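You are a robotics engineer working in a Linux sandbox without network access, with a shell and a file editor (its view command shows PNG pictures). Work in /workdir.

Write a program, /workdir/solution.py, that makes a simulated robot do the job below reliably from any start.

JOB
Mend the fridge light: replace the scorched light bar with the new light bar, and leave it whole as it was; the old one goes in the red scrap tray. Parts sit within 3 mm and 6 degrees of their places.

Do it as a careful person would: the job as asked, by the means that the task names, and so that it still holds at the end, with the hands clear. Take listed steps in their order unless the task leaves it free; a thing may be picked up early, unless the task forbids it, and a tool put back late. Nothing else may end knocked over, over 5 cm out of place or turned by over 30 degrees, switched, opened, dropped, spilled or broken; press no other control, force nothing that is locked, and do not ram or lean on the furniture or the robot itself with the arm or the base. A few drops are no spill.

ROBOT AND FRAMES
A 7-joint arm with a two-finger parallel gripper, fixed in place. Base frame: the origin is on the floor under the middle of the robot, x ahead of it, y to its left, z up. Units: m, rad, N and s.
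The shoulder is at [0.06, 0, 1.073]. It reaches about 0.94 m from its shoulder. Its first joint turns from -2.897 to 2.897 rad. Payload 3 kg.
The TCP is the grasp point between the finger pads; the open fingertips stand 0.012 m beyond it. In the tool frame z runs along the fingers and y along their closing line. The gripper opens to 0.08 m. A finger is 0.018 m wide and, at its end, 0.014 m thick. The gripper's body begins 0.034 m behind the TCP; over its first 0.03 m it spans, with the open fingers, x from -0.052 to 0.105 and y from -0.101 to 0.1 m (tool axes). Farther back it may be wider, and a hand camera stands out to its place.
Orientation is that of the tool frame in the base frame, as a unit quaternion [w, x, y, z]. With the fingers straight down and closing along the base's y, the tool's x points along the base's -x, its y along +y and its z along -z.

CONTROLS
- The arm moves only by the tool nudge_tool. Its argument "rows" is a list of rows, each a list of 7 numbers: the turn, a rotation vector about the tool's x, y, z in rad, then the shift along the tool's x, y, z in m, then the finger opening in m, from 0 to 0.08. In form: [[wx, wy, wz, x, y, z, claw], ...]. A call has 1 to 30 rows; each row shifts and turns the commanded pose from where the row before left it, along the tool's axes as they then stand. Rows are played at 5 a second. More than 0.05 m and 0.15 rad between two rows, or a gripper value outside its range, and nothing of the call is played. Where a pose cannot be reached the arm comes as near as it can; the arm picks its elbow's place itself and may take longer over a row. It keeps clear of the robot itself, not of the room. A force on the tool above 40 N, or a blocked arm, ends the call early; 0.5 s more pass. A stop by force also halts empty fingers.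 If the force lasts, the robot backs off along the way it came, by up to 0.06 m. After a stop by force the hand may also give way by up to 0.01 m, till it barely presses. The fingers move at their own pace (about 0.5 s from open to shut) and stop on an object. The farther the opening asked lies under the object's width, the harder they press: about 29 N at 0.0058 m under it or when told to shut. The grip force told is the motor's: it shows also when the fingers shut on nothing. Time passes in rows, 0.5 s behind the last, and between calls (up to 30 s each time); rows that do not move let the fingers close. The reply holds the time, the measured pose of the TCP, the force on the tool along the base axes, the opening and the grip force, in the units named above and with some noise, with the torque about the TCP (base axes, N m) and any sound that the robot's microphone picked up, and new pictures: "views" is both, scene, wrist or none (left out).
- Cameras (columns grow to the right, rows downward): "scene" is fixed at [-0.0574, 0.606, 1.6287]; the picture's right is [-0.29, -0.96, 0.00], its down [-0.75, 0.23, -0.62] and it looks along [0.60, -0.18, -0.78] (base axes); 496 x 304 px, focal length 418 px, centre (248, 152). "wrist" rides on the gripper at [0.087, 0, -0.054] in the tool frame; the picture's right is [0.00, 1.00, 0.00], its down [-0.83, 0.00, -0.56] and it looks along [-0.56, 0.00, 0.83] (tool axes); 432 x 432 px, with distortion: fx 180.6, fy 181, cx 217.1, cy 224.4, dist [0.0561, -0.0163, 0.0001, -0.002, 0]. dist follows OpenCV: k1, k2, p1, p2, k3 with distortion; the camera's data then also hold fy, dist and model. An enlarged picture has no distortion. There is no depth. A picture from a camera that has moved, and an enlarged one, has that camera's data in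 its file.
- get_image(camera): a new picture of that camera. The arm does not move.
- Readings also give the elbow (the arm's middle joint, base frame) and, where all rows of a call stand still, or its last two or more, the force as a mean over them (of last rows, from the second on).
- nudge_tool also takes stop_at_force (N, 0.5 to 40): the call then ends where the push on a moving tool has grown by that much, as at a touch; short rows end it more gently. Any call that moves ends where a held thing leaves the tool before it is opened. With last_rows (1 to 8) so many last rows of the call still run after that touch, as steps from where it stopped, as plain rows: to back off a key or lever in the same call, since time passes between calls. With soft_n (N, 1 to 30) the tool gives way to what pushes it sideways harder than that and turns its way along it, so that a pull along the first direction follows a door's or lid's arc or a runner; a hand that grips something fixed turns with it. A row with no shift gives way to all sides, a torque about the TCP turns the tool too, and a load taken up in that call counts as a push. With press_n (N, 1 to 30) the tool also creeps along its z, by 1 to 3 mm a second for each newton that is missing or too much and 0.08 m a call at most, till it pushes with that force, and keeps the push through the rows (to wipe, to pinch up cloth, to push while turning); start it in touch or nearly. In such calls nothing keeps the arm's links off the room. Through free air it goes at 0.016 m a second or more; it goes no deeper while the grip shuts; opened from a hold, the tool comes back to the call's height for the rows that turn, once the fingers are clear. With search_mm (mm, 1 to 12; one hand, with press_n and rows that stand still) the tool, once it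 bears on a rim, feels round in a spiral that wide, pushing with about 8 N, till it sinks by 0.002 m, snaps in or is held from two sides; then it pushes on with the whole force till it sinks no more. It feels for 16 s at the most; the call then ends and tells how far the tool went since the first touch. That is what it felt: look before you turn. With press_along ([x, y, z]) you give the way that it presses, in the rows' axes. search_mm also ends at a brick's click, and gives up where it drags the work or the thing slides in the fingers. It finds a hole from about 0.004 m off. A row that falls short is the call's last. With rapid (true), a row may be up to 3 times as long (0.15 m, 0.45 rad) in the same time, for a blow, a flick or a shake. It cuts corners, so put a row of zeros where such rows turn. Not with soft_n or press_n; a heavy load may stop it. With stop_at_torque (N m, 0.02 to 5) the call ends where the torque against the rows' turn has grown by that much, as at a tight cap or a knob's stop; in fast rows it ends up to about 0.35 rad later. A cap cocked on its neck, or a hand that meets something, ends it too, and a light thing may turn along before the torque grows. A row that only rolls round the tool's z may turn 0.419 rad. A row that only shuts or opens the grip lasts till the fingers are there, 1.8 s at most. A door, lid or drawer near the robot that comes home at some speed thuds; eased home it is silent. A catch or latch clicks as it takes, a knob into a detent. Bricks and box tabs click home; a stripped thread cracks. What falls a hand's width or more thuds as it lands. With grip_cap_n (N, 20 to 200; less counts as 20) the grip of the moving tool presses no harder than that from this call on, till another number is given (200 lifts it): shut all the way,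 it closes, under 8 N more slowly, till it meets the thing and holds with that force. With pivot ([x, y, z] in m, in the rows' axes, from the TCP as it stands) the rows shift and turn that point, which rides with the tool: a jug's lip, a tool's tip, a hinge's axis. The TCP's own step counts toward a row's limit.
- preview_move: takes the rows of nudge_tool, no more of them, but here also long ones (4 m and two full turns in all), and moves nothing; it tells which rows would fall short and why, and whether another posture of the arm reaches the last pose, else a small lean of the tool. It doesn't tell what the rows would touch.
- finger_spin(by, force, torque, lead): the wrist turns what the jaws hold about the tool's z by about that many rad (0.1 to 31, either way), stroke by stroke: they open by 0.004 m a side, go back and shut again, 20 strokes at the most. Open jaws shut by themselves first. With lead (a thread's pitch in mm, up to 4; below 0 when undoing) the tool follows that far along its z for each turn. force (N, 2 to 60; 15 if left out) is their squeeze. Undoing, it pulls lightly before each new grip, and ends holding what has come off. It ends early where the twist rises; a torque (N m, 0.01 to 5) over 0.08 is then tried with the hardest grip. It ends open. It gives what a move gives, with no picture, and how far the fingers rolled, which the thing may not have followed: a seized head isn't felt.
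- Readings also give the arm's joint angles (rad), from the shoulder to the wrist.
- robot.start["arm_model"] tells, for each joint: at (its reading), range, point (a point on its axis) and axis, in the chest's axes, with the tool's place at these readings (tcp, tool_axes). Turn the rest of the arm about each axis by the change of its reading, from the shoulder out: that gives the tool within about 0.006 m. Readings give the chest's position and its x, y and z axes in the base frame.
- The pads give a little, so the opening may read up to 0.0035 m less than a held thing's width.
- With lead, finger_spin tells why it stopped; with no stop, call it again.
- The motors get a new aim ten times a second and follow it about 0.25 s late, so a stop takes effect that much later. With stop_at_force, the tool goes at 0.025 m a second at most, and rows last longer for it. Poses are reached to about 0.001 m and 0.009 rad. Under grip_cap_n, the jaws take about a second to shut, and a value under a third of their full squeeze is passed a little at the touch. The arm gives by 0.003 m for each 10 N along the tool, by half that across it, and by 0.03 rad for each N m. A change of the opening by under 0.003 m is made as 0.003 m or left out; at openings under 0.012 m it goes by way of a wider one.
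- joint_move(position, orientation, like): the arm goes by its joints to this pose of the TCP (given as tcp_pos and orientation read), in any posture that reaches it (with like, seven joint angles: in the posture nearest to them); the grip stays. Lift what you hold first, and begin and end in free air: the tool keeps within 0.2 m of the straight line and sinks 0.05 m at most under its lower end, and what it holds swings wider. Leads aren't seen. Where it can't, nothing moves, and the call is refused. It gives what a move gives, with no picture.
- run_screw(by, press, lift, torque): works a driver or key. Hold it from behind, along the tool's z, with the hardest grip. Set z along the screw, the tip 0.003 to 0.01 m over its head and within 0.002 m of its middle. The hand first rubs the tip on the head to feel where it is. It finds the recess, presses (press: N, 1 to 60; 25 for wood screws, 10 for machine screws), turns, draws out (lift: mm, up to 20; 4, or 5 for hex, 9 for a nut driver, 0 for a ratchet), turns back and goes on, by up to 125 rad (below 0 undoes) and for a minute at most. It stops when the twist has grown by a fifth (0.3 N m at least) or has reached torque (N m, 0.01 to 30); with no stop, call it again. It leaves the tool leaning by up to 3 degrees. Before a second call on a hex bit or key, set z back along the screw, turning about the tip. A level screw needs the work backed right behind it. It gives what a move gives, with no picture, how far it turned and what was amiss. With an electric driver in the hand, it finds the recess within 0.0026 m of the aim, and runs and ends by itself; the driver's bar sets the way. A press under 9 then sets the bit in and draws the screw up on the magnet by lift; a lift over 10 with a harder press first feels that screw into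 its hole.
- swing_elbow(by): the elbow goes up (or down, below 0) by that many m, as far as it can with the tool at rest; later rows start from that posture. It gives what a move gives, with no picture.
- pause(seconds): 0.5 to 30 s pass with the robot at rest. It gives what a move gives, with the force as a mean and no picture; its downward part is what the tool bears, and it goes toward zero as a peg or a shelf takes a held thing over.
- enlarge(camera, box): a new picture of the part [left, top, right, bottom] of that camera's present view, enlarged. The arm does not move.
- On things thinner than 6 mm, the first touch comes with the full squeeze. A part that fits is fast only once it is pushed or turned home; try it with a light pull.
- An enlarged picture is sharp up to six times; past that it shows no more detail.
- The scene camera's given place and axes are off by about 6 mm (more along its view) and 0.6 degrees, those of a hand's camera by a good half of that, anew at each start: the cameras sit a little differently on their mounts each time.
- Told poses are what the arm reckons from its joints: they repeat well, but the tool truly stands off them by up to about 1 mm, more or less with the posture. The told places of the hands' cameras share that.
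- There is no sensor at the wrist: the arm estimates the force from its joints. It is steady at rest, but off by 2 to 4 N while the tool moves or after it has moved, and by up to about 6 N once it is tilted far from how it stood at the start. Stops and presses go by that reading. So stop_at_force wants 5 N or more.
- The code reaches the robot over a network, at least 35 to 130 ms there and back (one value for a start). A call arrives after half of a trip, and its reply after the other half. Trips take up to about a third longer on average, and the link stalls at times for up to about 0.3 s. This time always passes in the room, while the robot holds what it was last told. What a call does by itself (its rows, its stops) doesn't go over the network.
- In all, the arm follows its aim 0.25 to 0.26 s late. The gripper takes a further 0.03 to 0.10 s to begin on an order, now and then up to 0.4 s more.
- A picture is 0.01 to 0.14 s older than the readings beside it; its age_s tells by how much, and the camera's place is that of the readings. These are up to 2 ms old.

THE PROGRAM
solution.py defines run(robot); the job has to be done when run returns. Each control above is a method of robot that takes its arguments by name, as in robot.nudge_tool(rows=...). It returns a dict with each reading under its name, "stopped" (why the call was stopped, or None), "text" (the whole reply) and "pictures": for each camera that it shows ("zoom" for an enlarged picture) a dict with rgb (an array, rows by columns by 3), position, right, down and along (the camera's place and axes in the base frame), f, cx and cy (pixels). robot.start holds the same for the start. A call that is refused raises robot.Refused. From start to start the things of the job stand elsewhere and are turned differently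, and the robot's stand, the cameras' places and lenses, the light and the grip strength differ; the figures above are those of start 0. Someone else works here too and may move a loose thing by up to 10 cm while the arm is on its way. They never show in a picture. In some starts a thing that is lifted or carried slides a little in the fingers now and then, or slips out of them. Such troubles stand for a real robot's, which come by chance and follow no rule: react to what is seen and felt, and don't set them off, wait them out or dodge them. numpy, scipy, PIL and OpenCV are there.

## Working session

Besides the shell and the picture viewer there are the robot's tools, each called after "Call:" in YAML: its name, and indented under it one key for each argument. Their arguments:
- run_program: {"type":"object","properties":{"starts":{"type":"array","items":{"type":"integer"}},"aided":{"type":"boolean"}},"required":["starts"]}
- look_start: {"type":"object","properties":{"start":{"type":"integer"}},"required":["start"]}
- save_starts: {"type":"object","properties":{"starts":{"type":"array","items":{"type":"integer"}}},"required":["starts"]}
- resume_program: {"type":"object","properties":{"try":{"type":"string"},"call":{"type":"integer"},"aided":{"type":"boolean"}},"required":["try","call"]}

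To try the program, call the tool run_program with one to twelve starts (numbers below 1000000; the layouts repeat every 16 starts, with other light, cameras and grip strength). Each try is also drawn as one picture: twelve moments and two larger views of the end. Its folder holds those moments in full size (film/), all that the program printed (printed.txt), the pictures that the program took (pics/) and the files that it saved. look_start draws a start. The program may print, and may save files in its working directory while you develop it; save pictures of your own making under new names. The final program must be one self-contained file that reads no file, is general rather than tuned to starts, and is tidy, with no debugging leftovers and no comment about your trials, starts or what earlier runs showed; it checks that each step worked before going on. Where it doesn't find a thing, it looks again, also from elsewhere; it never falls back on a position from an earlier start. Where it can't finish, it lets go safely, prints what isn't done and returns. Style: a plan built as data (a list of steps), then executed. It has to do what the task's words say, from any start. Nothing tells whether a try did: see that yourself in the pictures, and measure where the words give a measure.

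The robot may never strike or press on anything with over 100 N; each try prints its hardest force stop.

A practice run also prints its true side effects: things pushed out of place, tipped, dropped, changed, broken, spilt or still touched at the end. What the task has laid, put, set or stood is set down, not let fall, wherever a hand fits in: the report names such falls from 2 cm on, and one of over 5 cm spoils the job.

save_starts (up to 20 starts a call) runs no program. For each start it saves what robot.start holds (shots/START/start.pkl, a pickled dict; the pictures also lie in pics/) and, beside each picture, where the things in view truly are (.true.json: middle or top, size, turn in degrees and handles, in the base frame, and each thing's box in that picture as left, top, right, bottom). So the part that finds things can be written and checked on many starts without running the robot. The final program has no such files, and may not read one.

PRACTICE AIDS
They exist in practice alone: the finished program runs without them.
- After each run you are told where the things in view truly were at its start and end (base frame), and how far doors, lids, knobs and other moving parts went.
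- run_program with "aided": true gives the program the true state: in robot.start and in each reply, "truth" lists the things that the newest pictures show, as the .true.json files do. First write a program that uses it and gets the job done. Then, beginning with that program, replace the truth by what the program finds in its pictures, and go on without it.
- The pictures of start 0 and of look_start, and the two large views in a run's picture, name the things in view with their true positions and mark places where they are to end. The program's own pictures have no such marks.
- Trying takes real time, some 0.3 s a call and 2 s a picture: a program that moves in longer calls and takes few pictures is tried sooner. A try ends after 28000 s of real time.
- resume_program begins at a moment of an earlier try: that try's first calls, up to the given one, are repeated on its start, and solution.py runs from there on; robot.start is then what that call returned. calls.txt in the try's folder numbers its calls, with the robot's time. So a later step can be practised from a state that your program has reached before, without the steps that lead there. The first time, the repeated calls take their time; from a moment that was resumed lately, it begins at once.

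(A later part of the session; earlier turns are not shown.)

```bash
cd /workdir; ls; ls dev dev/src; wc -l dev/src/*; cat dev/mk.sh dev/drop.sh
```

```text
dev
pics
runs
shots
solution.py
start0
dev:
base.py
bend.py
cal1.py
cal2.py
cal3.py
cal4.py
cal5.pk
cv.py
dims.py
dr.py
drop.sh
ed.py
ev.py
fence.py
final_v1.py
hand.py
lg.py
lg.sh
main.py
maps.py
maps2.py
mk.sh
mont.py
off1.py
off2.py
pk.py
slot.sh
solution_flip.py
src
src_v1
src_v2
src_v3
src_v4
src_v5
src_v6
src_v7
sup.py
t1.py
t10.py
t11.pk
t11.py
t12.py
t13.py
t14.py
t15.py
t16.py
t17.pk
t17.py
t18.py
t19.py
t2.py
t3.py
t4.py
t5.py
t6.py
t7.py
t8.py
t9.py
t_c.py
t_z.py
t_z2.py
vis0.py

dev/src:
a_head.py
b_models.py
c_vision.py
d_arm.py
e_job.py
x_cover.py
x_drop.py
x_flip.py
x_inject.py
x_run.py
x_settle.py
x_stat.py
x_t.py
z_debug.py
  119 dev/src/a_head.py
  197 dev/src/b_models.py
  373 dev/src/c_vision.py
  155 dev/src/d_arm.py
  758 dev/src/e_job.py
    8 dev/src/x_cover.py
   36 dev/src/x_drop.py
   21 dev/src/x_flip.py
    8 dev/src/x_inject.py
   37 dev/src/x_run.py
   26 dev/src/x_settle.py
   60 dev/src/x_stat.py
   12 dev/src/x_t.py
   91 dev/src/z_debug.py
 1901 total
#!/bin/bash
cd /workdir/dev/src
cat a_head.py b_models.py c_vision.py d_arm.py e_job.py > ../main.py
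if [ "$1" = final ]; then cp ../main.py /workdir/solution.py; else cat ../main.py z_debug.py $1 > /workdir/solution.py; fi
cd /workdir && python3 -c "import solution" && wc -l dev/main.py
#!/bin/bash
# drop.sh p most who
cd /workdir; (cat dev/src/x_drop.py; echo "_P.update(p=$1, most=$2, who='$3')") > dev/src/x_run.py; dev/mk.sh x_run.py
```

```bash
cd /workdir; cat dev/src/e_job.py
```

```text
# ---------------------------------------------------------------- the job

@dataclass(eq=False)
class Thing:
    """One thing on the bench, and what is known of it."""
    name: str
    kind: Kind
    seat: np.ndarray = None  # where it belongs, in the jig's frame
    pose: np.ndarray = None  # where it was last seen or left
    lost: bool = False       # known not to be there any more
    upset: bool = False      # it may have toppled, or be leaning on something
    sighting: View = None    # the view in which it was last found
    misfits: int = 0         # how often it would not go into its seat

    def solids(self):
        return [moved(self.pose, solid) for solid in self.kind.bulk]


# How far a fit may stray from its guess: along and about a thing's x, y and z.
LEVEL = (0.02, 0.02, 0.01, 0.002, 0.002, 0.2)
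LYING = (0.02, 0.02, 0.0005, 0.002, 0.002, 0.2)
FIXED = (0.001, 0.001, 0.00001, 0.00001, 0.00001, 0.005)
SEATED = (0.002, 0.001, 0.00002, 0.0002, 0.0002, 0.01)
GRIPPED = (0.003, 0.00002, 0.003, 0.0002, 0.05, 0.0002)
ASKEW = (0.005, 0.001, 0.005, 0.05, 0.1, 0.05)
LEANING = (0.005, 0.005, 0.003, 0.1, 0.1, 0.1)


class Job:
    """Keeps track of where everything is, and carries out the plan's steps."""

    USUAL_BENCH_HEIGHT = 0.74  # a first guess only: the jig is then measured and touched
    HOVER = 0.052              # how far over a grasp or a resting place the hand stops to look
    OVER_PINS = 0.078          # the height over the bench at which a part is clear of the jig
    NUDGES = [(0, 0), (0, 0), (0.001, 0), (0, 0), (-0.001, 0), (0, 0.001), (0, -0.001)]

    def __init__(self, robot):
        self.robot = robot
        self.arm = Arm(robot)
        self.eye = Eye(robot, self.arm)
        self.jig, self.tray = Thing("jig", COVERED_JIG), Thing("scrap tray", TRAY)
        self.leaflet = Thing("leaflet", LEAFLET)
        self.parts = {name: Thing(name, kind, pose(at)) for name, (kind, at) in SEATS.items()}
        self.bench = self.USUAL_BENCH_HEIGHT
        self.map = None     # where the bench is bare
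        self.held = None    # the part in the hand
        self.grip = None    # its pose in the tool's frame
        self.sure = False   # whether that pose has been borne out by a picture
        self.off_centre = 0.0  # how far to one side the camera shows a part between the fingers
        self.met = {}       # where the hand first met each of the light's parts
        self.blocked = []   # resting places that turned out not to be free

    # ---- room to move

    def others(self, *but):
        """The things that are known to stand about, apart from these and the one held."""
        things = [self.jig, self.tray, self.leaflet, *self.parts.values()]
        return [t for t in things if not (t.pose is None or t.lost or t in (self.held, *but))]

    def gap(self, points, things):
        """The least distance from the points to these things; below zero inside one."""
        gaps = [1.0]
        for thing in things:
            local = moved(inv(thing.pose), points)
            gaps += [(local @ planes[:, :3].T + planes[:, 3]).max(1).min()
                     for planes in thing.kind.bounds]
        return min(gaps)

    def clearance(self, poses, opening, loaded=False):
        """The least room that the hand, with what it holds if loaded, has at these poses."""
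        load = [moved(self.grip, self.held.kind.skin)] if loaded and self.held else []
        bulky, points = np.vstack([HAND_BODY, *load]), np.vstack([hand_points(opening), *load])
        return min(min(moved(T, bulky)[:, 2].min() for T in poses) - self.bench,
                   self.gap(np.vstack([moved(T, points) for T in poses]), self.others()))

    def usable(self, T, opening, margin, spare=0.0):
        """Whether the hand can come straight down to this pose."""
        way = [raised(T, height) for height in (0, self.HOVER / 2, self.HOVER)]
        return (all(self.arm.reaches(at, spare) for at in way)
                and self.clearance(way, opening) > margin)

    def travel(self, goal, opening=None):
        """Go up, across and down to a pose, by the lowest way that is clear."""
        arm = self.arm
        arm.claw = arm.claw if opening is None else opening
        width = max(arm.width, arm.claw)
        margin = min(0.014, self.clearance([arm.aim, goal], width, loaded=True) - 0.001)
        ample = min(0.01, *(arm.posture(T)[0] for T in (arm.aim, goal))) - 0.002
        for spare, path in itertools.product((ample, -0.004), arm.routes(goal)):
            way = arm.waypoints(path, step=0.015)
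            if (all(arm.reaches(T, spare, -0.1) for T in way)
                    and self.clearance(way, width, loaded=True) > margin):
                return arm.glide(*path, goal, step=0.02 if self.held else 0.04)
        raise Setback("there is no clear way for the hand")

    def carry(self, goal):
        """Take the held part to a pose, by the robot's side of the jig if it leaves or enters it.

        Falling onto the pins, a long part could glance off to where the arm does not reach.
        """
        jig = self.jig.pose
        near = np.sign(moved(inv(jig), self.arm.shoulder)[1])
        for over, away, order in ((self.arm.aim, goal, 1), (goal, self.arm.aim, -1)):
            x, y, _ = shift_of(away - over) @ jig[:3, :3]
            on_jig = norm((over @ self.grip - jig)[:2, 3]) < 0.02
            if on_jig and abs(x) > max(0.05, 1.4 * near * y):
                for along in (0, np.clip(x, -0.17, 0.17))[::order]:
                    via = pose(jig[:3, :3] @ (along, 0.065 * near, 0)) @ over
                    if self.usable(via, self.arm.width, 0.014, 0.01):
                        self.travel(via)
        self.travel(goal)

    # ---- finding things

    def stations(self, target):
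        """Poses from which to look over the bench round a point, the best first."""
        distance, bearing = self.arm.polar(target)
        for inward, swing, height in ((0.1, 0, 0.36), (0, 0.25, 0.3), (0, -0.25, 0.3),
                                      (0.2, 0, 0.33), (0.1, 0.7, 0.38), (0.1, -0.7, 0.38)):
            radius, angle = np.clip(distance - inward, 0.42, 0.7), bearing + swing
            x, y = self.arm.shoulder[:2] + radius * np.array([np.cos(angle), np.sin(angle)])
            upright = pose((x, y, self.bench + height), (0, 0, angle + np.pi))
            yield upright @ pose(turn=(0, 0.22, 0)) @ DOWN

    def screens(self, thing):
        """The solids that may hide parts of a thing."""
        solids = [solid for other in self.others(thing) for solid in other.solids()]
        if self.held and self.held is not thing:
            solids.append(moved(self.arm.at @ self.grip, self.held.kind.box))
        return solids

    def measure(self, thing, views, guesses, slack, reach, enough=0.5):
        """Update a thing's pose if it shows near a guess and, if in doubt, which way up it is.

        Returns how well it shows, or 0 if that is not enough.
        """
        in_doubt = thing.upset and thing.kind in thing.kind.postures and slack is not SEATED
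        upright, best = thing.kind.postures[0], 0.0
        for kind in thing.kind.postures if in_doubt else [thing.kind]:
            starts = [guess @ pose(turn=(0, 0, 2 * np.pi * k / kind.headings))
                      for guess in guesses for k in range(kind.headings)]
            found, support = fit_pose(views, kind, starts, slack, reach, self.screens(thing))
            if in_doubt and other_bar(views[-1], kind, found):
                break
            solid = slack is LYING or slack is LEANING and upright is not COVER
            in_jig = solid and self.gap(moved(raised(found, 0.006), kind.skin), [self.jig]) < -0.005
            if support > max(enough, best + 0.02) and not in_jig:
                if in_doubt and upright in TELLERS:
                    kind, found = TELLERS[upright](views[-1], kind, found)
                thing.kind, thing.pose, thing.lost, best = kind, found, False, support
            if best > (0.97 if upright is CLIP else 0.6):
                break
        return best

    def search(self, thing, view, target):
        """Take a close look at each place where a view's colours suggest that a thing may be."""
        kind, others, best = thing.kind, self.others(thing), 0.0
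        level = kind.sketch[0][1][0, 2]
        chart = Chart(view, (*target[:2], self.bench + level), 0.55)
        for score, x, y, heading in chart.matches(
                kind.sketch, [0] if kind is CLIP else np.arange(0, np.pi, 0.1), 8):
            guess = pose((x, y, self.bench), (0, 0, heading))
            if kind is CLIP:  # it lies on the first thing that the line of sight meets
                sight = np.linspace(shift_of(view.camera) - (0, 0, level), shift_of(guess), 150)
                solid = [t for t in self.others(self.leaflet) if t.kind not in CLIP.postures]
                guess = pose(next((p for p in sight if self.gap([p], solid) < 0), sight[-1]))
            if (best < 0.75 and score > 0.04 and self.gap([moved(guess, (0, 0, level))], others) > 0
                    and all(norm(shift_of(t.pose - guess)) > 0.012 for t in others)):
                close = self.eye.shoot(moved(guess, np.vstack(kind.bulk)))
                shifts = grid((0, 0.12, -0.12), (0, 0.2, -0.2), [0])[:1 if kind is CLIP else 9]
                guesses = [guess @ pose(shift * kind.size) for shift in shifts]
                slack = LEVEL if thing is self.jig else LYING
                support = self.measure(thing, [close], guesses, slack, 0.012, max(best, 0.5))
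                if support:
                    thing.sighting, best = close, support
        return best

    def gauge(self, clip):
        """Tell how high a clip lies by where on its first line of sight it shows from here."""
        towards = shift_of(clip.sighting.camera - clip.pose)
        guesses = [pose(towards * rise / towards[2]) @ clip.pose
                   for rise in sorted(span(-0.03, 0.04, 0.01), key=abs)]
        views = clip.sighting, self.eye.shoot(np.vstack([moved(T, CLIP.box) for T in guesses]))
        found, _ = fit_pose(views, clip.kind, guesses, LEVEL, 0.004, self.screens(clip))
        if abs(found[2, 3] - clip.pose[2, 3]) > 0.004:
            clip.pose = found

    def rummage(self, part, views):
        """Look for a long part that may have fallen onto something, round where it was lost."""
        middle = levelled(part.pose)
        middle[2, 3] = self.bench + 0.035
        views.append(self.eye.shoot(moved(middle, block(0.36, 0.16, -0.035, 0.05))))
        if len(views) < 2:
            return False
        guesses = [self.jig.pose @ part.seat, *scour(views[-2:], part.kind, middle)]
        return self.measure(part, views[-2:], guesses, LEANING, 0.004, enough=0.55)

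    def spot_leaflet(self, view):
        """Find the leaflet, which faces the robot from behind the work, so as to keep off it."""
        middle = moved(view.tool, (-0.1, 0, 0.4))
        chart = Chart(view, (*middle[:2], self.bench), 0.6, cell=0.005)
        turns = self.arm.polar(middle)[1] - np.pi / 2 + np.arange(-1.2, 1.2, 0.05)
        (score, x, y, heading), = chart.matches(LEAFLET.sketch, turns, 1)
        if score > (0.5 if self.leaflet.pose is None else 0.72):
            guess = pose((x, y, self.bench), (0, 0, heading))
            self.leaflet.pose = fit_pose([view], LEAFLET, [guess], LYING, 0.02)[0]

    def look_around(self, target):
        """Views of the bench round a point, from one station after another."""
        for station in self.stations(target):
            try:
                self.travel(station, None if self.held else WIDE_OPEN)
            except Setback:
                if self.held:
                    self.check_grip()
                continue
            view = self.eye.shoot()
            self.spot_leaflet(view)
            if self.map:
                self.map.add(view)
            yield view

    def hunt(self, things, target):
        """Look for things from one station after another till they are found."""
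        views = []
        for view in self.look_around(target):
            things = [thing for thing in things if not (
                self.search(thing, view, target)
                or thing.upset and thing.kind is not CLIP and self.rummage(thing, views))]
            if not things:
                return
        raise Stuck("could not find the " + " and the ".join(thing.name for thing in things))

    def workplace(self):
        """The middle of the bench's part within reach, as the scene camera shows it."""
        picture = self.robot.start["pictures"]["scene"]
        view = View(picture, white_balance(picture["rgb"]))
        chart = Chart(view, (*self.arm.shoulder[:2], self.bench), 0.8, cell=0.01)
        rows, columns = np.nonzero(chart.likeness("bench", unseen=0) > 0.5)
        points = chart.origin + chart.cell * np.c_[columns, rows, 0 * rows]
        points = points[norm((points - self.arm.shoulder)[:, :2], axis=1) < 0.8]
        return points.mean(0) if len(points) else shift_of(self.arm.at)

    def over_jig(self, turn=0.0, back=0.0):
        """The tool pose from which the light is looked at."""
        return self.jig.pose @ pose((0, 0, 0.125), (0, 0, turn)) @ pose((-back, 0, 0)) @ DOWN

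    def place_jig(self, found):
        """Take this for the jig's pose, with the light as it is at the start."""
        self.jig.pose, self.bench = self.arm.easier(levelled(found) @ DOWN) @ DOWN, found[2, 3]
        for part in self.parts.values():
            if part.kind is not NEW_BAR:
                part.pose = self.jig.pose @ part.seat

    def calibrate(self):
        """Fix the camera's mounting and the jig's pose by three views and a touch on the cover."""
        arm, outline = self.arm, moved(self.jig.pose, COVERED_JIG.shape.corners)
        views = [self.eye.shoot(outline)]
        for turns in ((-1.5, -1.1, -0.7), (1.5, 1.1, 0.7), (0,)):
            poses = [self.over_jig(turn, back * bool(turn)) for back in (0.04, 0) for turn in turns]
            poses = [T for T in poses if arm.reaches(T) and self.clearance([T], WIDE_OPEN) > 0.01]
            if poses:
                self.travel(poses[0], WIDE_OPEN)
                views.append(self.eye.shoot(outline))
        if not poses:
            raise Stuck("the light is out of reach")
        cover = self.parts["cover"]
        top = cover.seat[2, 3] + COVER.size[2] + FINGERTIP
        arm.claw = 0.02
        touched = (arm.feel_towards(self.jig.pose @ pose((0, 0, top + 0.008)) @ DOWN, step=0.005)
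                   or arm.feel_towards(self.jig.pose @ pose((0, 0, top - 0.015)) @ DOWN))
        jig = raised(self.jig.pose, arm.at[2, 3] - top - self.bench)
        arm.claw = WIDE_OPEN
        arm.follow(self.over_jig())
        if not touched:
            raise Setback("the cover is not where it shows")

        def sight(view):
            return view, view.screens([]), lambda x: (
                inv(view.camera @ pose(x[:3], x[3:6])) @ jig @ pose((*x[6:8], 0), (0, 0, x[8])))
< truncated lines 282-470 >
....004, 0.015)):
            for index, slew in zip(*np.unravel_index(costs.argsort(axis=None), costs.shape)):
                spot = self.jig.pose @ pose(offsets[index])
                if kind.righted:  # the hand can lean farthest across the arm
                    bearing = self.arm.polar(shift_of(spot))[1]
                    spot = pose(shift_of(spot), (0, 0, bearing + np.pi / 2 + slews[slew]))
                skin, grasp = moved(spot, after.skin), raised(spot, after.grip_z) @ DOWN
                if (self.map.room(skin)[0].min() > border
                        and all(norm(shift_of(spot - bad)) > 0.06 for bad in self.blocked)
                        and self.usable(grasp, after.opening, margin, 0.02)
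                        and self.gap(skin, self.others()) > min(border, 0.03)
                        and self.gap(needed, [Thing("", after, pose=spot)]) > 0.004):
                    for T in (spot @ lean, spot @ pose(turn=(0, 0, np.pi)) @ lean):
                        if self.can_lay(T):
                            return T
        raise Stuck(f"there is no room to lay the {self.held.name} down")

    def tray_spot(self):
        """The most level pose on the tray's floor at which the hand can let the held bar go."""
        kind = self.held.kind
        options = grid((0, 0.012, -0.012), (0, 0.009, -0.009), (0, 0.15, -0.15),
                       np.linspace(-0.32, 0.32, 9), np.linspace(-0.32, 0.32, 9))
        costs = abs(options) @ (1 / 0.03, 1 / 0.02, 1 / 0.3, 1 / 0.08, 1 / 0.04)
        for x, y, skew, roll, pitch in options[costs.argsort()]:
            lean = pose(turn=(0, 0, skew)) @ pose(turn=(roll, 0, 0)) @ pose(turn=(0, pitch, 0))
            lowest = moved(lean, kind.box)[:, 2].min()
            spots = [self.tray.pose @ pose((x, y, TRAY_FLOOR[2] - lowest), (0, 0, turn)) @ lean
                     for turn in (0, np.pi)]
            for spot in sorted(spots, key=lambda T: -T[:3, 0] @ self.jig.pose[:3, 0]):
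                if (self.usable(spot @ inv(self.grip), kind.opening - 0.004, 0.004, 0.006)
                        and self.gap(moved(spot, kind.skin), self.others()) > 0.003):
                    return spot
        raise Stuck("the scrap tray cannot be reached")

    # ---- handling parts

    def check_grip(self):
        """Notice by the fingers' opening when the part is not, or no longer, between them."""
        part = self.held
        if abs(self.arm.width + 0.001 - part.kind.size[1]) > 0.0035:
            last, seat = self.arm.at @ self.grip, self.jig.pose @ part.seat
            part.lost, part.upset = norm((last - seat)[:2, 3]) > 0.01, True
            part.pose, self.held = last if part.lost else seat, None
            self.arm.set_fingers(part.kind.opening)
            raise Setback(f"the {part.name} is not in the hand")

    def inspect_grip(self):
        """Measure how the held part sits between the fingers, in which it may have slid."""
        self.check_grip()
        part, kind = self.held, self.held.kind
        view = self.eye.shoot(moved(self.arm.at @ self.grip, kind.box))
        expected, screens = view.tool @ self.grip, self.screens(part)
        slack = GRIPPED if self.off_centre else (GRIPPED[0], 0.0005, *GRIPPED[2:])
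        near = [expected @ pose((x, 0, z)) for x, z in
                ((0, 0), (0.0012, 0), (-0.0012, 0), (0, 0.0012), (0, -0.0012))]
        found, support = fit_pose([view], kind, near, slack, 0.002, screens)
        if support < 0.75:
            far = [expected @ pose((x, 0, z), (0, pitch, 0)) for x, z, pitch in
                   grid((0, 0.005, -0.005, 0.01, -0.01), (0, -0.005), (0, 0.12, -0.12))]
            other, better = fit_pose([view], kind, far, ASKEW, 0.004, screens)
            if better > support + 0.12:
                found, support = other, better
        self.sure = support > 0.55
        if self.sure:
            self.grip = inv(view.tool) @ found
            self.off_centre = self.off_centre or self.grip[1, 3]

    def pick(self, part):
        """Grip a part and lift it clear, drawing it slowly out of its seat if it is in it."""
        arm, kind = self.arm, part.kind
        grasp, opening = self.grasp_for(part)
        seated = self.seated(part)
        self.travel(raised(grasp, 0.03 if seated else self.HOVER), opening)
        if arm.feel_towards(grasp, step=0.005):
            blocked = arm.at[2, 3] - grasp[2, 3] > 0.003
            arm.follow(raised(arm.aim, self.HOVER if blocked else 0.001))
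            if blocked:
                raise Setback(f"something is in the way of the {part.name}")
        arm.set_fingers(0.0, rows=5)
        grip = inv(arm.at) @ part.pose
        pitch, turn = np.arctan2(grip[0, 2], -grip[2, 2]), 0.0
        if kind.righted and not kind.round:
            turn = np.round(np.arctan2(-grip[1, 0], -grip[1, 1]) / (np.pi / 2)) * np.pi / 2
        self.grip = (pose((grip[0, 3], self.off_centre, grip[2, 3]), (0, -pitch, 0))
                     @ DOWN @ pose(turn=(0, 0, turn)))
        self.held, self.sure = part, kind.round or abs(grip[1, 1]) > 0.997
        top = raised(grasp, self.OVER_PINS - part.seat[2, 3] if seated else self.HOVER)
        try:
            self.check_grip()
            if seated:
                self.met.setdefault(part.name, shift_of(arm.at @ self.grip))
                arm.follow(raised(grasp, 0.016), step=0.003)
        finally:
            arm.glide(top, step=0.015)
        self.check_grip()

    def fish(self, clip):
        """Slide a clip to the middle of the reflector's slot, and there take it by its top."""
        arm, rails = self.arm, clip.seat[2, 3] + FINGERTIP
        grasp = arm.easier(self.jig.pose @ pose((0, 0, rails), (0, 0, np.pi / 2)) @ DOWN)
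        aside = self.jig.pose[:3, 0] * (inv(self.jig.pose) @ clip.pose)[0, 3]
        self.travel(raised(pose(aside) @ grasp, 0.025), 0.0)
        arm.feel_towards(pose(aside) @ grasp)
        arm.rub_towards(pose(-aside) @ arm.aim)
        arm.glide(raised(grasp, 0.025), step=0.01)
        arm.set_fingers(0.045)
        arm.feel_towards(raised(grasp, -0.002))
        arm.set_fingers(0.0, rows=5)
        self.held, self.sure, clip.kind = clip, False, CLIP
        self.grip = pose((0, self.off_centre, FINGERTIP + 0.009)) @ DOWN
        arm.glide(raised(grasp, 0.035), step=0.005)
        self.check_grip()

    def let_go(self, opening, then):
        """Open the fingers, draw them straight up and go on to a pose."""
        self.held.pose, self.held = self.arm.at @ self.grip, None
        self.arm.set_fingers(opening)
        self.arm.glide(raised(self.arm.aim, 0.04), step=0.02)
        self.arm.glide(then)

    def lay(self, spot, opening):
        """Lower the held part to a resting place until it is felt to bear, and let go."""
        arm, part = self.arm, self.held
        self.carry(raised(spot @ inv(self.grip), self.HOVER))
        if not part.kind.righted:
            self.inspect_grip()
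        goal = spot @ inv(self.grip)
        if not arm.feel_towards(raised(goal, 0.005), step=0.005):
            arm.feel_towards(raised(goal, -0.008))
        self.check_grip()
        if arm.at[2, 3] - goal[2, 3] > 0.005:
            self.blocked.append(spot)
            arm.follow(raised(goal, self.HOVER))
            raise Setback(f"something lies where the {part.name} was to go")
        self.let_go(opening, raised(goal, self.HOVER))
        part.kind, part.pose = self.settled(part.kind, part.pose)
        part.pose = raised(part.pose, TRAY_FLOOR[2] * self.lies(part, "tray"))

    def way_out(self, part):
        """Where to set the shut fingertips on a part, and how to draw it to have room and reach."""
        kind, others = part.kind, self.others(part)
        skin, hand = moved(part.pose, kind.skin), hand_points(kind.opening)
        least = [(other, min(self.gap(skin, [other]), 0.002) - 0.002) for other in others]
        over = pose(moved(part.pose, (0, 0, kind.size[2])), (0, 0, heading_of(part.pose)))
        places = np.multiply((0, 0.35, -0.35), kind.size[0])
        pitches = sorted(np.linspace(-0.75, 0.75, 7), key=abs)
        options = grid(places, pitches, (0, 0.005, -0.005), np.arange(12) / 6)
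        tops = [over @ pose((x, y, 0.005), (0, 0, turn * np.pi)) @ tool_over(pitch, 0)
                @ pose((-0.009 * np.sign(pitch), 0, -FINGERTIP)) for x, pitch, y, turn in options]
        tops = [T for T in tops if self.usable(T, 0, 0.002, 0.004)][:12]
        ways = []
        for shift in grid(span(-0.09, 0.09, 0.015), span(-0.09, 0.09, 0.015), [0]):
            swept = np.vstack([skin + t * shift for t in span(0, 1, 0.1)])
            if (shift.any() and self.map.room(skin + shift)[1].min() > 0.03
                    and all(self.gap(swept, [other]) > gap for other, gap in least)):
                holds = [pose(shift) @ over @ pose((x, 0, kind.grip_z - kind.size[2])) @ DOWN
                         for x in places]
                room = max(min(self.gap(moved(T, hand), others), self.arm.posture(T)[0], 0.012)
                           for T in holds)
                ways += [(room - 0.08 * norm(shift), top, shift)
                         for top in tops if self.usable(pose(shift) @ top, 0, 0.002)]
        if not ways:
            raise Stuck(f"the {part.name} cannot be reached")
        return max(ways, key=lambda way: way[0])[1:]

    def drag(self, part):
        """Draw a part that the fingers cannot take to where they can, under their tips."""
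        arm, (top, shift) = self.arm, self.way_out(part)
        self.travel(raised(top, self.HOVER), 0.0)
        touched = arm.feel_towards(top, step=0.005) or arm.feel_towards(raised(top, -0.015))
        if touched and arm.at[2, 3] < top[2, 3] + 0.003:
            arm.rub_towards(pose(shift) @ arm.aim)
            part.pose = pose(shift) @ part.pose
        part.lost = True
        arm.glide(raised(arm.aim, self.HOVER), step=0.02)

    def seat_for_hand(self, part):
        """A part's seat, brought into line with where the hand met the two clips on their pins."""
        first, second = moved(inv(self.jig.pose), [self.met["first clip"], self.met["second clip"]])
        aside, skew = (first + second)[1] / 2, (first - second)[1] / (PINS[0] - PINS[1])
        return self.jig.pose @ pose((0, aside, 0), (0, 0, skew)) @ part.seat

    def fit(self):
        """Lower the held part into its seat, push it home if it is a push fit, and let go."""
        arm, part = self.arm, self.held
        seat = self.seat_for_hand(part)
        above = raised(seat, self.OVER_PINS - part.seat[2, 3])
        self.carry(above @ inv(self.grip))
        self.inspect_grip()
        if not self.plainly_held():
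            raise Setback(f"the {part.name} sits badly in the hand")
        goal = seat @ pose((*self.NUDGES[part.misfits % len(self.NUDGES)], 0)) @ inv(self.grip)
        entry = 0.003 if part.kind in (COVER, DIFFUSER) else PIN_TOP - part.seat[2, 3]

        def height():
            self.check_grip()
            return arm.at[2, 3] - goal[2, 3]

        arm.snapped = False
        if not (arm.feel_towards(raised(goal, entry + 0.004), step=0.005)
                or arm.feel_towards(raised(goal, 0.004), step=0.004)):
            arm.feel_towards(raised(goal, -0.006))
        bears = 0.0045 if part.kind.snaps else 0.0015
        if bears < height() < entry + 0.003:
            arm.feel_for_hole()
        if part.kind.snaps and height() < bears:
            arm.press()
        if not (arm.snapped if part.kind.snaps else height() < bears):
            part.misfits += 1
            if part.misfits % 3 == 0:  # have it laid down, looked over and taken afresh
                self.sure, part.upset = False, True
            arm.glide(raised(arm.aim, 0.02), above @ inv(self.grip), step=0.01)
            raise Setback(f"the {part.name} does not go into its seat")
        self.let_go(part.kind.opening, self.over_jig())
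        part.pose = self.jig.pose @ part.seat

    def plainly_held(self):
        """Whether the grip is good enough to fit the part with."""
        kind = self.held.kind
        x, _, z = shift_of(inv(self.grip))
        return (self.sure and not kind.righted and abs(x) < 0.003 + 0.13 * kind.size[0]
                and -0.0015 < z - kind.grip_z < 0.005
                and (abs(turn_of(self.grip @ DOWN)) < (0.02, 0.11, 0.02)).all())

    def move(self, name, goal):
        """Bring a part to the bench, the tray or its seat, and see that it lies there."""
        part = self.parts[name]
        if self.held:
            self.check_grip()
        else:
            try:
                self.find(part)
                if goal == "bench" and self.lies(part, goal):
                    return
                (self.fish if self.sunk(part) else self.pick)(part)
            except Crowded:
                if goal == "tray" and self.lies(part, goal):
                    return
                self.drag(part)
                raise
        if goal == "seat" and self.plainly_held():
            self.fit()
        elif goal == "tray":
            self.find(self.tray)
            self.lay(self.tray_spot(), part.kind.opening - 0.004)
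        else:
            self.lay(self.free_spot(), part.kind.opening)
        if part.kind.righted or not (self.glance(part) and self.lies(part, goal)):
            raise Setback(f"the {name} does not lie right")

    def carry_out(self, action, *arguments):
        """Do a step of the plan, taking it up again from where things stand after a setback."""
        for _ in range(ATTEMPTS - 1):
            with suppress(Setback):
                return getattr(self, action)(*arguments)
        return getattr(self, action)(*arguments)

    def withdraw(self):
        """Leave the hand empty and well above the bench."""
        arm = self.arm
        for _ in range(3):
            with suppress(Setback, Stuck):
                if self.held:
                    self.check_grip()
                    self.lay(self.free_spot(), self.held.kind.opening)
        with suppress(Setback):
            if self.held:
                start = arm.aim
                arm.feel_towards(raised(start, self.bench - start[2, 3]), step=0.005)
                self.let_go(self.held.kind.opening, start)
        with suppress(Setback):
            if self.jig.pose is not None:
                self.travel(next(self.stations(shift_of(self.jig.pose))), WIDE_OPEN)


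def run(robot):
    """Carry out the plan step by step, and end with the hand empty and clear."""
    job = Job(robot)
    for number, (_, *step) in enumerate(PLAN):
        try:
            job.carry_out(*step)
        except Exception as trouble:  # whatever it is, the hand still has to be left safe
            print(f"Stopped: {trouble}.")
            print("Not done: " + "; ".join(step[0] for step in PLAN[number:]) + ".")
            break
    else:
        print("The light is mended and the scorched bar is in the scrap tray.")
    with suppress(robot.Refused):
        job.withdraw()
```

```bash
cd /workdir; cat dev/src/d_arm.py
```

```text
# ---------------------------------------------------------------- moving

class Arm:
    """Turns paths of tool poses into rows, and knows roughly what the arm can reach."""

    GRIP_FORCE = 40
    GIVE = 0.00015  # m for each N across the tool
    UPPER_ARM, FOREARM, FOREARM_CRANK, FULL_STRETCH = 0.327, 0.393, 0.21, 0.719
    WRIST_DEPTH, WRIST_OFFSET = 0.207, 0.088

    def __init__(self, robot):
        self.robot, self.reading = robot, robot.start
        self.aim, self.claw = self.at, WIDE_OPEN
        self.snapped = False  # set when a push fit is heard going home
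        model = robot.start["arm_model"]
        self.shoulder = np.add(robot.start["chest position"], model["point"][0])
        self.roll_range = model["range"][-1]

    @property
    def at(self):
        w, x, y, z = self.reading["orientation"]
        return pose(self.reading["tcp_pos"], Rotation.from_quat([x, y, z, w]).as_rotvec())

    @property
    def width(self):
        return self.reading["width"]

    def polar(self, point):
        """A point's distance from the arm's axis, and its bearing."""
        x, y = (point - self.shoulder)[:2]
        return np.hypot(x, y), np.arctan2(y, x)

    def posture(self, T):
        """For a tool pose with the elbow up: the reach to spare, and the last joint's angle.

        Reach also ends where the hand lines up with the forearm: there the elbow is thrown out.
        """
        flange = (shift_of(T) - self.shoulder) @ T[:3, :3] - (0, 0, self.WRIST_DEPTH)
        wrist = T[:3, :3] @ (flange - (*flange[:2] * self.WRIST_OFFSET / norm(flange[:2]), 0))
        stretch = norm(wrist)
        corner = (stretch + (self.FOREARM ** 2 - self.UPPER_ARM ** 2) / stretch) / 2 / self.FOREARM
        slope = np.arccos(min(corner, 1)) - np.arcsin(wrist[2] / stretch) + self.FOREARM_CRANK
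        forearm = pose(turn=(0, 0, np.arctan2(wrist[1], wrist[0]))) @ pose(turn=(0, slope, 0))
        (x, _, _), (y, _, _), (_, aside, up) = T[:3, :3].T @ forearm[:3, :3]
        off_line = self.WRIST_DEPTH * (0.6 * abs(aside) - up) - 0.005
        low = np.mean(self.roll_range) - np.pi
        return (min(self.FULL_STRETCH - stretch, off_line),
                (np.arctan2(y, -x) - low) % (2 * np.pi) + low)

    def reaches(self, T, spare=0.0, spare_roll=0.1):
        """Whether the arm can take this tool pose with so much reach and roll to spare."""
        (left, roll), (low, high) = self.posture(T), self.roll_range
        return left > spare and low + spare_roll < roll < high - spare_roll

    def easier(self, T):
        """This tool pose or its half turn, whichever leaves the last joint more play."""
        return min(T, T @ pose(turn=(0, 0, np.pi)),
                   key=lambda at: abs(self.posture(at)[1] - np.mean(self.roll_range)))

    def routes(self, goal):
        """Paths that go up, across and down to a pose, the lowest and the most direct first."""
        low, high = sorted((self.aim[2, 3], goal[2, 3]))
        for top in (*np.arange(high, low - 0.001, -0.03), *span(high + 0.015, high + 0.3, 0.015)):
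            ends = [raised(T, top - T[2, 3]) for T in (self.aim, goal)]
            across = self.waypoints(ends)
            middle = across[len(across) // 2 + 1]
            inward = (self.shoulder - shift_of(middle)) * (0.15, 0.15, 0)
            for detour in ([], [pose(inward) @ middle], [pose(2 * inward) @ middle],
                           [levelled(T) @ DOWN for T in ends]):
                path = [ends[0], *detour, ends[1], goal]
                yield [T for T, last in zip(path, [self.aim, *path])
                       if not np.allclose(T, last, atol=0.002)] or [goal]

    def waypoints(self, path, step=0.04):
        """Poses a row apart along a path, turning the way that keeps the wrist off its stop."""
        def split(T):
            heading = heading_of(T)
            wanted = self.polar(shift_of(T))[1] + np.pi - self.posture(T)[1]
            heading += 2 * np.pi * np.round((wanted - heading) / (2 * np.pi))
            return heading, pose(turn=turn_of(pose(turn=(0, 0, -heading)) @ T))

        poses = []
        for start, end in zip([self.aim, *path], path):
            (heading, lean), (end_heading, end_lean) = split(start), split(end)
            shift, swing = shift_of(end) - shift_of(start), end_heading - heading
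            tilt = turn_of(inv(lean) @ end_lean)
            rows = int(np.ceil(max(norm(shift) / step, (abs(swing) + norm(tilt)) / 0.13, 1)))
            poses += poses[-1:]
            poses += [pose(shift_of(start) + t * shift, (0, 0, heading + t * swing))
                      @ lean @ pose(turn=t * tilt) for t in np.arange(1, rows + 1) / rows]
        return poses

    def play(self, poses, **options):
        """Send poses as rows and keep track of the commanded pose; False if the arm stopped."""
        for first in range(0, len(poses), 30):
            batch = [self.aim, *poses[first:first + 30]]
            steps = [inv(a) @ b for a, b in zip(batch, batch[1:])]
            rows = [[*turn_of(step).tolist(), *shift_of(step).tolist(), float(self.claw)]
                    for step in steps]
            self.reading = self.robot.nudge_tool(rows=rows, grip_cap_n=self.GRIP_FORCE, **options)
            self.snapped |= "snap" in self.reading.get("heard", "")
            if self.reading["stopped"]:
                nearest = min(batch, key=lambda T: norm(shift_of(T - self.at)))
                self.aim = raised(nearest, self.at[2, 3] - nearest[2, 3])
                return False
            self.aim = self.at if "out of reach" in self.reading["text"] else batch[-1]
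            if norm(shift_of(self.aim - batch[-1])) > 0.004:
                return False
        return True

    def follow(self, *path, step=0.04, **options):
        """Go through these poses in rows of this length; False if the arm stopped."""
        return self.play(self.waypoints(path, step), **options)

    def feel_towards(self, T, step=0.002):
        """Move slowly to a pose; True if something is touched on the way."""
        return not self.follow(T, step=step, stop_at_force=6)

    def set_fingers(self, opening, rows=2):
        self.claw = opening
        if not self.play([self.aim] * rows):
            self.play([self.aim] * rows)

    def glide(self, *path, step=0.04):
        """Follow a path through free air, and learn there how the commanded pose has drifted."""
        if not self.follow(*path, step=step):
            if "held thing" not in (self.reading["stopped"] or ""):
                with suppress(self.robot.Refused):
                    self.reading = self.robot.swing_elbow(by=0.2)
            raise Setback("the arm was stopped on its way")
        drift = inv(self.aim) @ self.at
        shift, turn = shift_of(drift), turn_of(drift)
        self.aim = self.aim @ pose(shift * (1 if norm(shift) > 0.0015 else 0.35),
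                                   turn * (1 if norm(turn) > 0.012 else 0.2))

    def press(self):
        """Push along the fingers till it snaps, yielding to the side load if need be."""
        aside = np.zeros(3)
        for force in (27, 30, 30):
            self.play([pose(aside) @ self.aim] * 6, press_n=force)
            if self.snapped:
                break
            aside = np.multiply(self.reading["force"], (self.GIVE, self.GIVE, 0))
        self.aim = raised(self.aim, self.at[2, 3] - self.aim[2, 3])

    def rub_towards(self, T):
        """Bear down lightly while moving across to over a pose."""
        self.follow(T, step=0.005, press_n=8)
        self.aim = raised(self.aim, self.at[2, 3] - self.aim[2, 3])

    def feel_for_hole(self):
        """Bear down lightly and spiral round until what is held sinks in."""
        self.play([self.aim] * 2, press_n=8, search_mm=3)
        self.aim = pose(shift_of(self.at) - shift_of(self.aim)) @ self.aim
```

```bash
cd /workdir; sed -n 280,475p dev/src/e_job.py
```

```text
            return view, view.screens([]), lambda x: (
                inv(view.camera @ pose(x[:3], x[3:6])) @ jig @ pose((*x[6:8], 0), (0, 0, x[8])))
        sights, slack = list(map(sight, views)), [0.003] * 3 + [0.005] * 3 + [0.01, 0.01, 0.03]
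        x, support = max((fit_edges(sights, COVERED_JIG.shape, slack, reach)
                          for reach in (0.012, 0.02, 0.03)), key=lambda fit: fit[1])
        if support < 0.5:
            raise Setback("the jig does not show clearly")
        self.eye.correction = pose(x[:3], x[3:6])
        self.jig.kind = JIG
        self.place_jig(jig @ pose((*x[6:8], 0), (0, 0, x[8])))

    def find_light(self):
        """Find the jig with the light on it, and measure it closely."""
        self.hunt([self.jig], self.workplace())
        self.place_jig(self.jig.pose)
        self.calibrate()

    def map_bench(self):
        """Look over the bench from several sides, for room to lay the parts down."""
        self.map = BenchMap(moved(self.jig.pose, (0.1, -0.02, 0)))
        if len(list(itertools.islice(self.look_around(self.map.middle), 3))) < 2:
            raise Setback("the bench could not be looked over")

    def survey(self):
        """Find the loose things."""
        self.hunt([self.tray, self.parts["new bar"]], self.map.middle)

    def seated(self, thing):
        """Whether a thing is in its seat, or on the way there down its pins."""
        if thing.seat is None:
            return False
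        off = inv(self.jig.pose @ thing.seat) @ thing.pose
        return (norm(off[:2, 3]) < 0.003 and abs(off[2, 3]) < 0.003 and not thing.kind.righted
                and norm(turn_of(off)[:2 if thing.kind.round else 3]) < 0.04)

    def sunk(self, thing):
        """Whether a thing is a clip that has fallen into the slot of the seated reflector."""
        over_slot = (abs((inv(self.jig.pose) @ thing.pose)[:2, 3]) < (0.04, 0.009)).all()
        return thing.kind in CLIP.postures and over_slot and self.seated(self.parts["reflector"])

    def flat(self, thing):
        """Whether a thing lies flat on the bench or in the tray."""
        return thing.pose[2, 3] < self.bench + 0.007 and thing.pose[2, 2] > np.cos(0.04)

    def glance(self, thing):
        """Look for a thing where it should be, from where the hand is."""
        if self.seated(thing):
            view = self.eye.shoot(np.vstack([moved(self.jig.pose, JIG.bulk[0]), *thing.solids()]))
            self.measure(self.jig, [view], [self.jig.pose], FIXED, 0.001)
            slack, reach = SEATED, 0.002
        else:
            view = self.eye.shoot(moved(thing.pose, thing.kind.box))
            slack, reach = LYING if self.flat(thing) else LEANING, 0.006
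        guesses = [thing.pose @ pose((0, aside, 0)) for aside in (0, 0.0008, -0.0008)]
        on_end = thing.kind not in thing.kind.postures  # it shows poorly, so the fingers will tell
        thing.lost = not (self.measure(thing, [view], guesses, slack, reach) or on_end)
        return not thing.lost

    def find(self, thing):
        """Bring the hand over a thing and measure it there; hunt for it if it has gone."""
        for looks in range(3):
            hunted, last = thing.lost, shift_of(thing.pose)
            if hunted:
                thing.kind, thing.upset = thing.kind.postures[0], thing is not self.tray
                self.hunt([thing], last)
                if looks and norm(shift_of(thing.pose) - last) < 0.003:
                    return  # it is still there, and only shows badly from close by
            if thing is self.tray:
                self.carry(raised(self.tray_spot() @ inv(self.grip), 0.07))
            elif self.seated(thing) or self.sunk(thing):
                self.travel(self.over_jig(), WIDE_OPEN)
            else:
                grasp, opening = self.grasp_for(thing)
                self.travel(raised(grasp, self.HOVER), opening)
            if hunted and thing.kind in CLIP.postures:
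                self.gauge(thing)
            if self.glance(thing):
                return
        raise Setback(f"the {thing.name} does not show clearly")

    def lies(self, part, goal):
        """Whether a part, as last measured, is where this goal wants it."""
        if goal == "seat":
            return self.seated(part)
        corners = moved(inv(self.tray.pose), moved(part.pose, part.kind.box))
        in_tray = (abs(corners) < (0.09, 0.055, 0.03)).all()
        return in_tray if goal == "tray" else self.flat(part) and not part.kind.righted

    # ---- choosing grasps and resting places

    def grasp_for(self, part):
        """The plainest reachable and free tool pose to take a part with, and the opening.

        A toppled part is taken at a slant, so that the hand can then turn it far the other way.
        """
        kind = part.kind
        if self.seated(part):
            at = pose(shift_of(part.pose), (0, 0, heading_of(self.jig.pose)))
            return raised(at, kind.grip_z) @ DOWN, kind.opening
        turns = np.arange(12) * np.pi / 6 if kind.round else [0, np.pi]
        if kind.righted and not kind.righted.righted:  # it has to be turned the one way
            turns = [0, np.pi / 2] if kind is LYING_CLIP else [0]
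        askew = heading_of(part.pose) - heading_of(self.jig.pose)
        sides = sorted(itertools.product(turns, (0, np.pi) if kind.righted else [0]),
                       key=lambda side: -np.cos(askew + sum(side)))
        most = max(0.004, (kind.size[0] / 2 - 0.016) * (not kind.righted))
        options = grid(span(-most, most, max(most / 4, 0.004)), np.linspace(-0.8, 0.8, 17),
                       (0, 0.12, -0.12), (0, 0.17, -0.17, 0.33, -0.33) if most > 0.01 else [0],
                       (0, -0.008, 0.012), (0, 0.003, 0.0055), range(len(sides)))
        best = (0, SLANT * bool(kind.righted), 0, 0, 0, 0, 0)
        units = (min(0.03, most / 2), 0.12, 0.06, 0.12, 0.02, 0.002, 50)
        costs = (abs(options - best) / units).sum(1)
        if kind is LYING_CLIP:  # taken by its ends it can only be shifted
            costs += 20 * np.array(sides)[options[:, -1].astype(int), 0]
        tight = {}
        for along, pitch, roll, skew, wider, higher, side in options[costs.argsort()]:
            opening, (turn, flip) = min(kind.opening + wider, WIDE_OPEN), sides[int(side)]
            grasp = (part.pose @ pose(turn=(0, 0, turn))
                     @ pose((kind.grip_x + along, 0, kind.grip_z + higher), (0, 0, skew))
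                     @ pose(turn=(roll, 0, 0)) @ tool_over(pitch, flip))
            lowest = moved(grasp, np.vstack(fingers(opening)))[:, 2].min() - self.bench
            grasp = raised(grasp, max(0, 0.0015 - lowest))
            if self.usable(grasp, opening, 0, spare=0.004):
                if self.usable(grasp, opening, 0.005):
                    return grasp, opening
                tight.setdefault(self.usable(grasp, opening, 0.002), (grasp, opening))
        if not tight:
            raise Crowded(f"the {part.name} cannot be reached")
        return tight[max(tight)]

    def resting(self):
        """The held part's pose over a level spot.

        A toppled part gets a quarter turn, if the hand can lean far enough for it to stay so.
        """
        kind, hand, way = self.held.kind, inv(self.grip), 0
        if kind.righted:  # on the first of two turns either end may go up: the one that is held
            way = np.sign(moved(hand, (0, 0, -0.05))[0]) if kind.righted.righted else 1
        underside = np.vstack([kind.shape.corners if kind in CLIP.postures else kind.box,
                               moved(hand, np.vstack(fingers(kind.opening)))])
        for wanted in (pose(turn=(0, -way * np.pi / 2, 0)), np.eye(4)):
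            pointing = (wanted @ hand)[:3, 2]
            axis = np.cross(pointing, (0, 0, -1))
            for short in span(0, np.arccos(np.clip(-pointing[2], -1, 1)), 0.03):
                lean = pose(turn=short * axis / max(norm(axis), 1e-9)) @ wanted
                middle, lowest = moved(lean, kind.box).mean(0), moved(lean, underside)[:, 2].min()
                lean = pose((*-middle[:2], -lowest)) @ lean
                if moved(lean @ hand, HAND_BODY)[:, 2].min() > 0.005:
                    break
            if short < 0.85 * np.arctan2(kind.size[2], kind.size[0]):
                break
        return lean

    def settled(self, kind, T):
        """The kind and pose that a part ends up with on the bench if it is let go at this pose."""
        after = kind.righted if kind.righted and abs(T[2, 0]) > 0.3 else kind
        x, y, _ = (T @ kind.lie @ inv(after.lie))[:3, 0]
        return after, pose((*moved(T, kind.box).mean(0)[:2], self.bench), (0, 0, np.arctan2(y, x)))

    def keep_free(self):
        """Points that the hand will need later on: over the tray and round the new bar."""
        points = [moved(self.tray.pose @ pose((0, 0, 0.02)) @ tool_over(0, flip), hand_points(0.04))
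                  for flip in (0, np.pi)]
        bar = self.parts["new bar"]
        if bar in self.others() and not self.seated(bar):
            with suppress(Crowded):
                grasp, opening = self.grasp_for(bar)
                points.append(moved(grasp, hand_points(opening)))
        return np.vstack(points)

    def can_lay(self, T):
        """Whether the held part can be let go at this pose and, if need be, turned further."""
        kind = self.held.kind
        if not self.usable(T @ inv(self.grip), kind.opening, 0.003, 0.01):
            return False
        after, rest = self.settled(kind, T)
        hold = rest @ pose((after.grip_x, 0, after.grip_z + 0.003))
        return not after.righted or any(
            self.usable(hold @ tool_over(SLANT, flip), after.opening, 0.002, 0.02)
            for flip in (0, np.pi))

    def free_spot(self):
        """Bare bench for the held part: near the jig, far from the edge and out of the way."""
        kind, lean, needed = self.held.kind, self.resting(), self.keep_free()
        after, _ = self.settled(kind, lean)
        offsets = grid(np.arange(-0.45, 0.6, 0.0125), np.arange(-0.35, 0.35, 0.0125), [0])
        shelter = np.minimum(self.map.room(moved(self.jig.pose, offsets))[1], 0.22)
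        own_side = shift_of(self.held.seat) * (2, 2, 0)
        slews = np.array([0, 0.7, -0.7] if kind.righted else [0])
        costs = (norm(offsets - own_side, axis=1) - 1.8 * shelter)[:, None] + 0.2 * abs(slews)
        for margin, border in ((0.009, 0.04), (0.009, 0.025), (0.004, 0.015)):
            for index, slew in zip(*np.unravel_index(costs.argsort(axis=None), costs.shape)):
                spot = self.jig.pose @ pose(offsets[index])
                if kind.righted:  # the hand can lean farthest across the arm
                    bearing = self.arm.polar(shift_of(spot))[1]
                    spot = pose(shift_of(spot), (0, 0, bearing + np.pi / 2 + slews[slew]))
```

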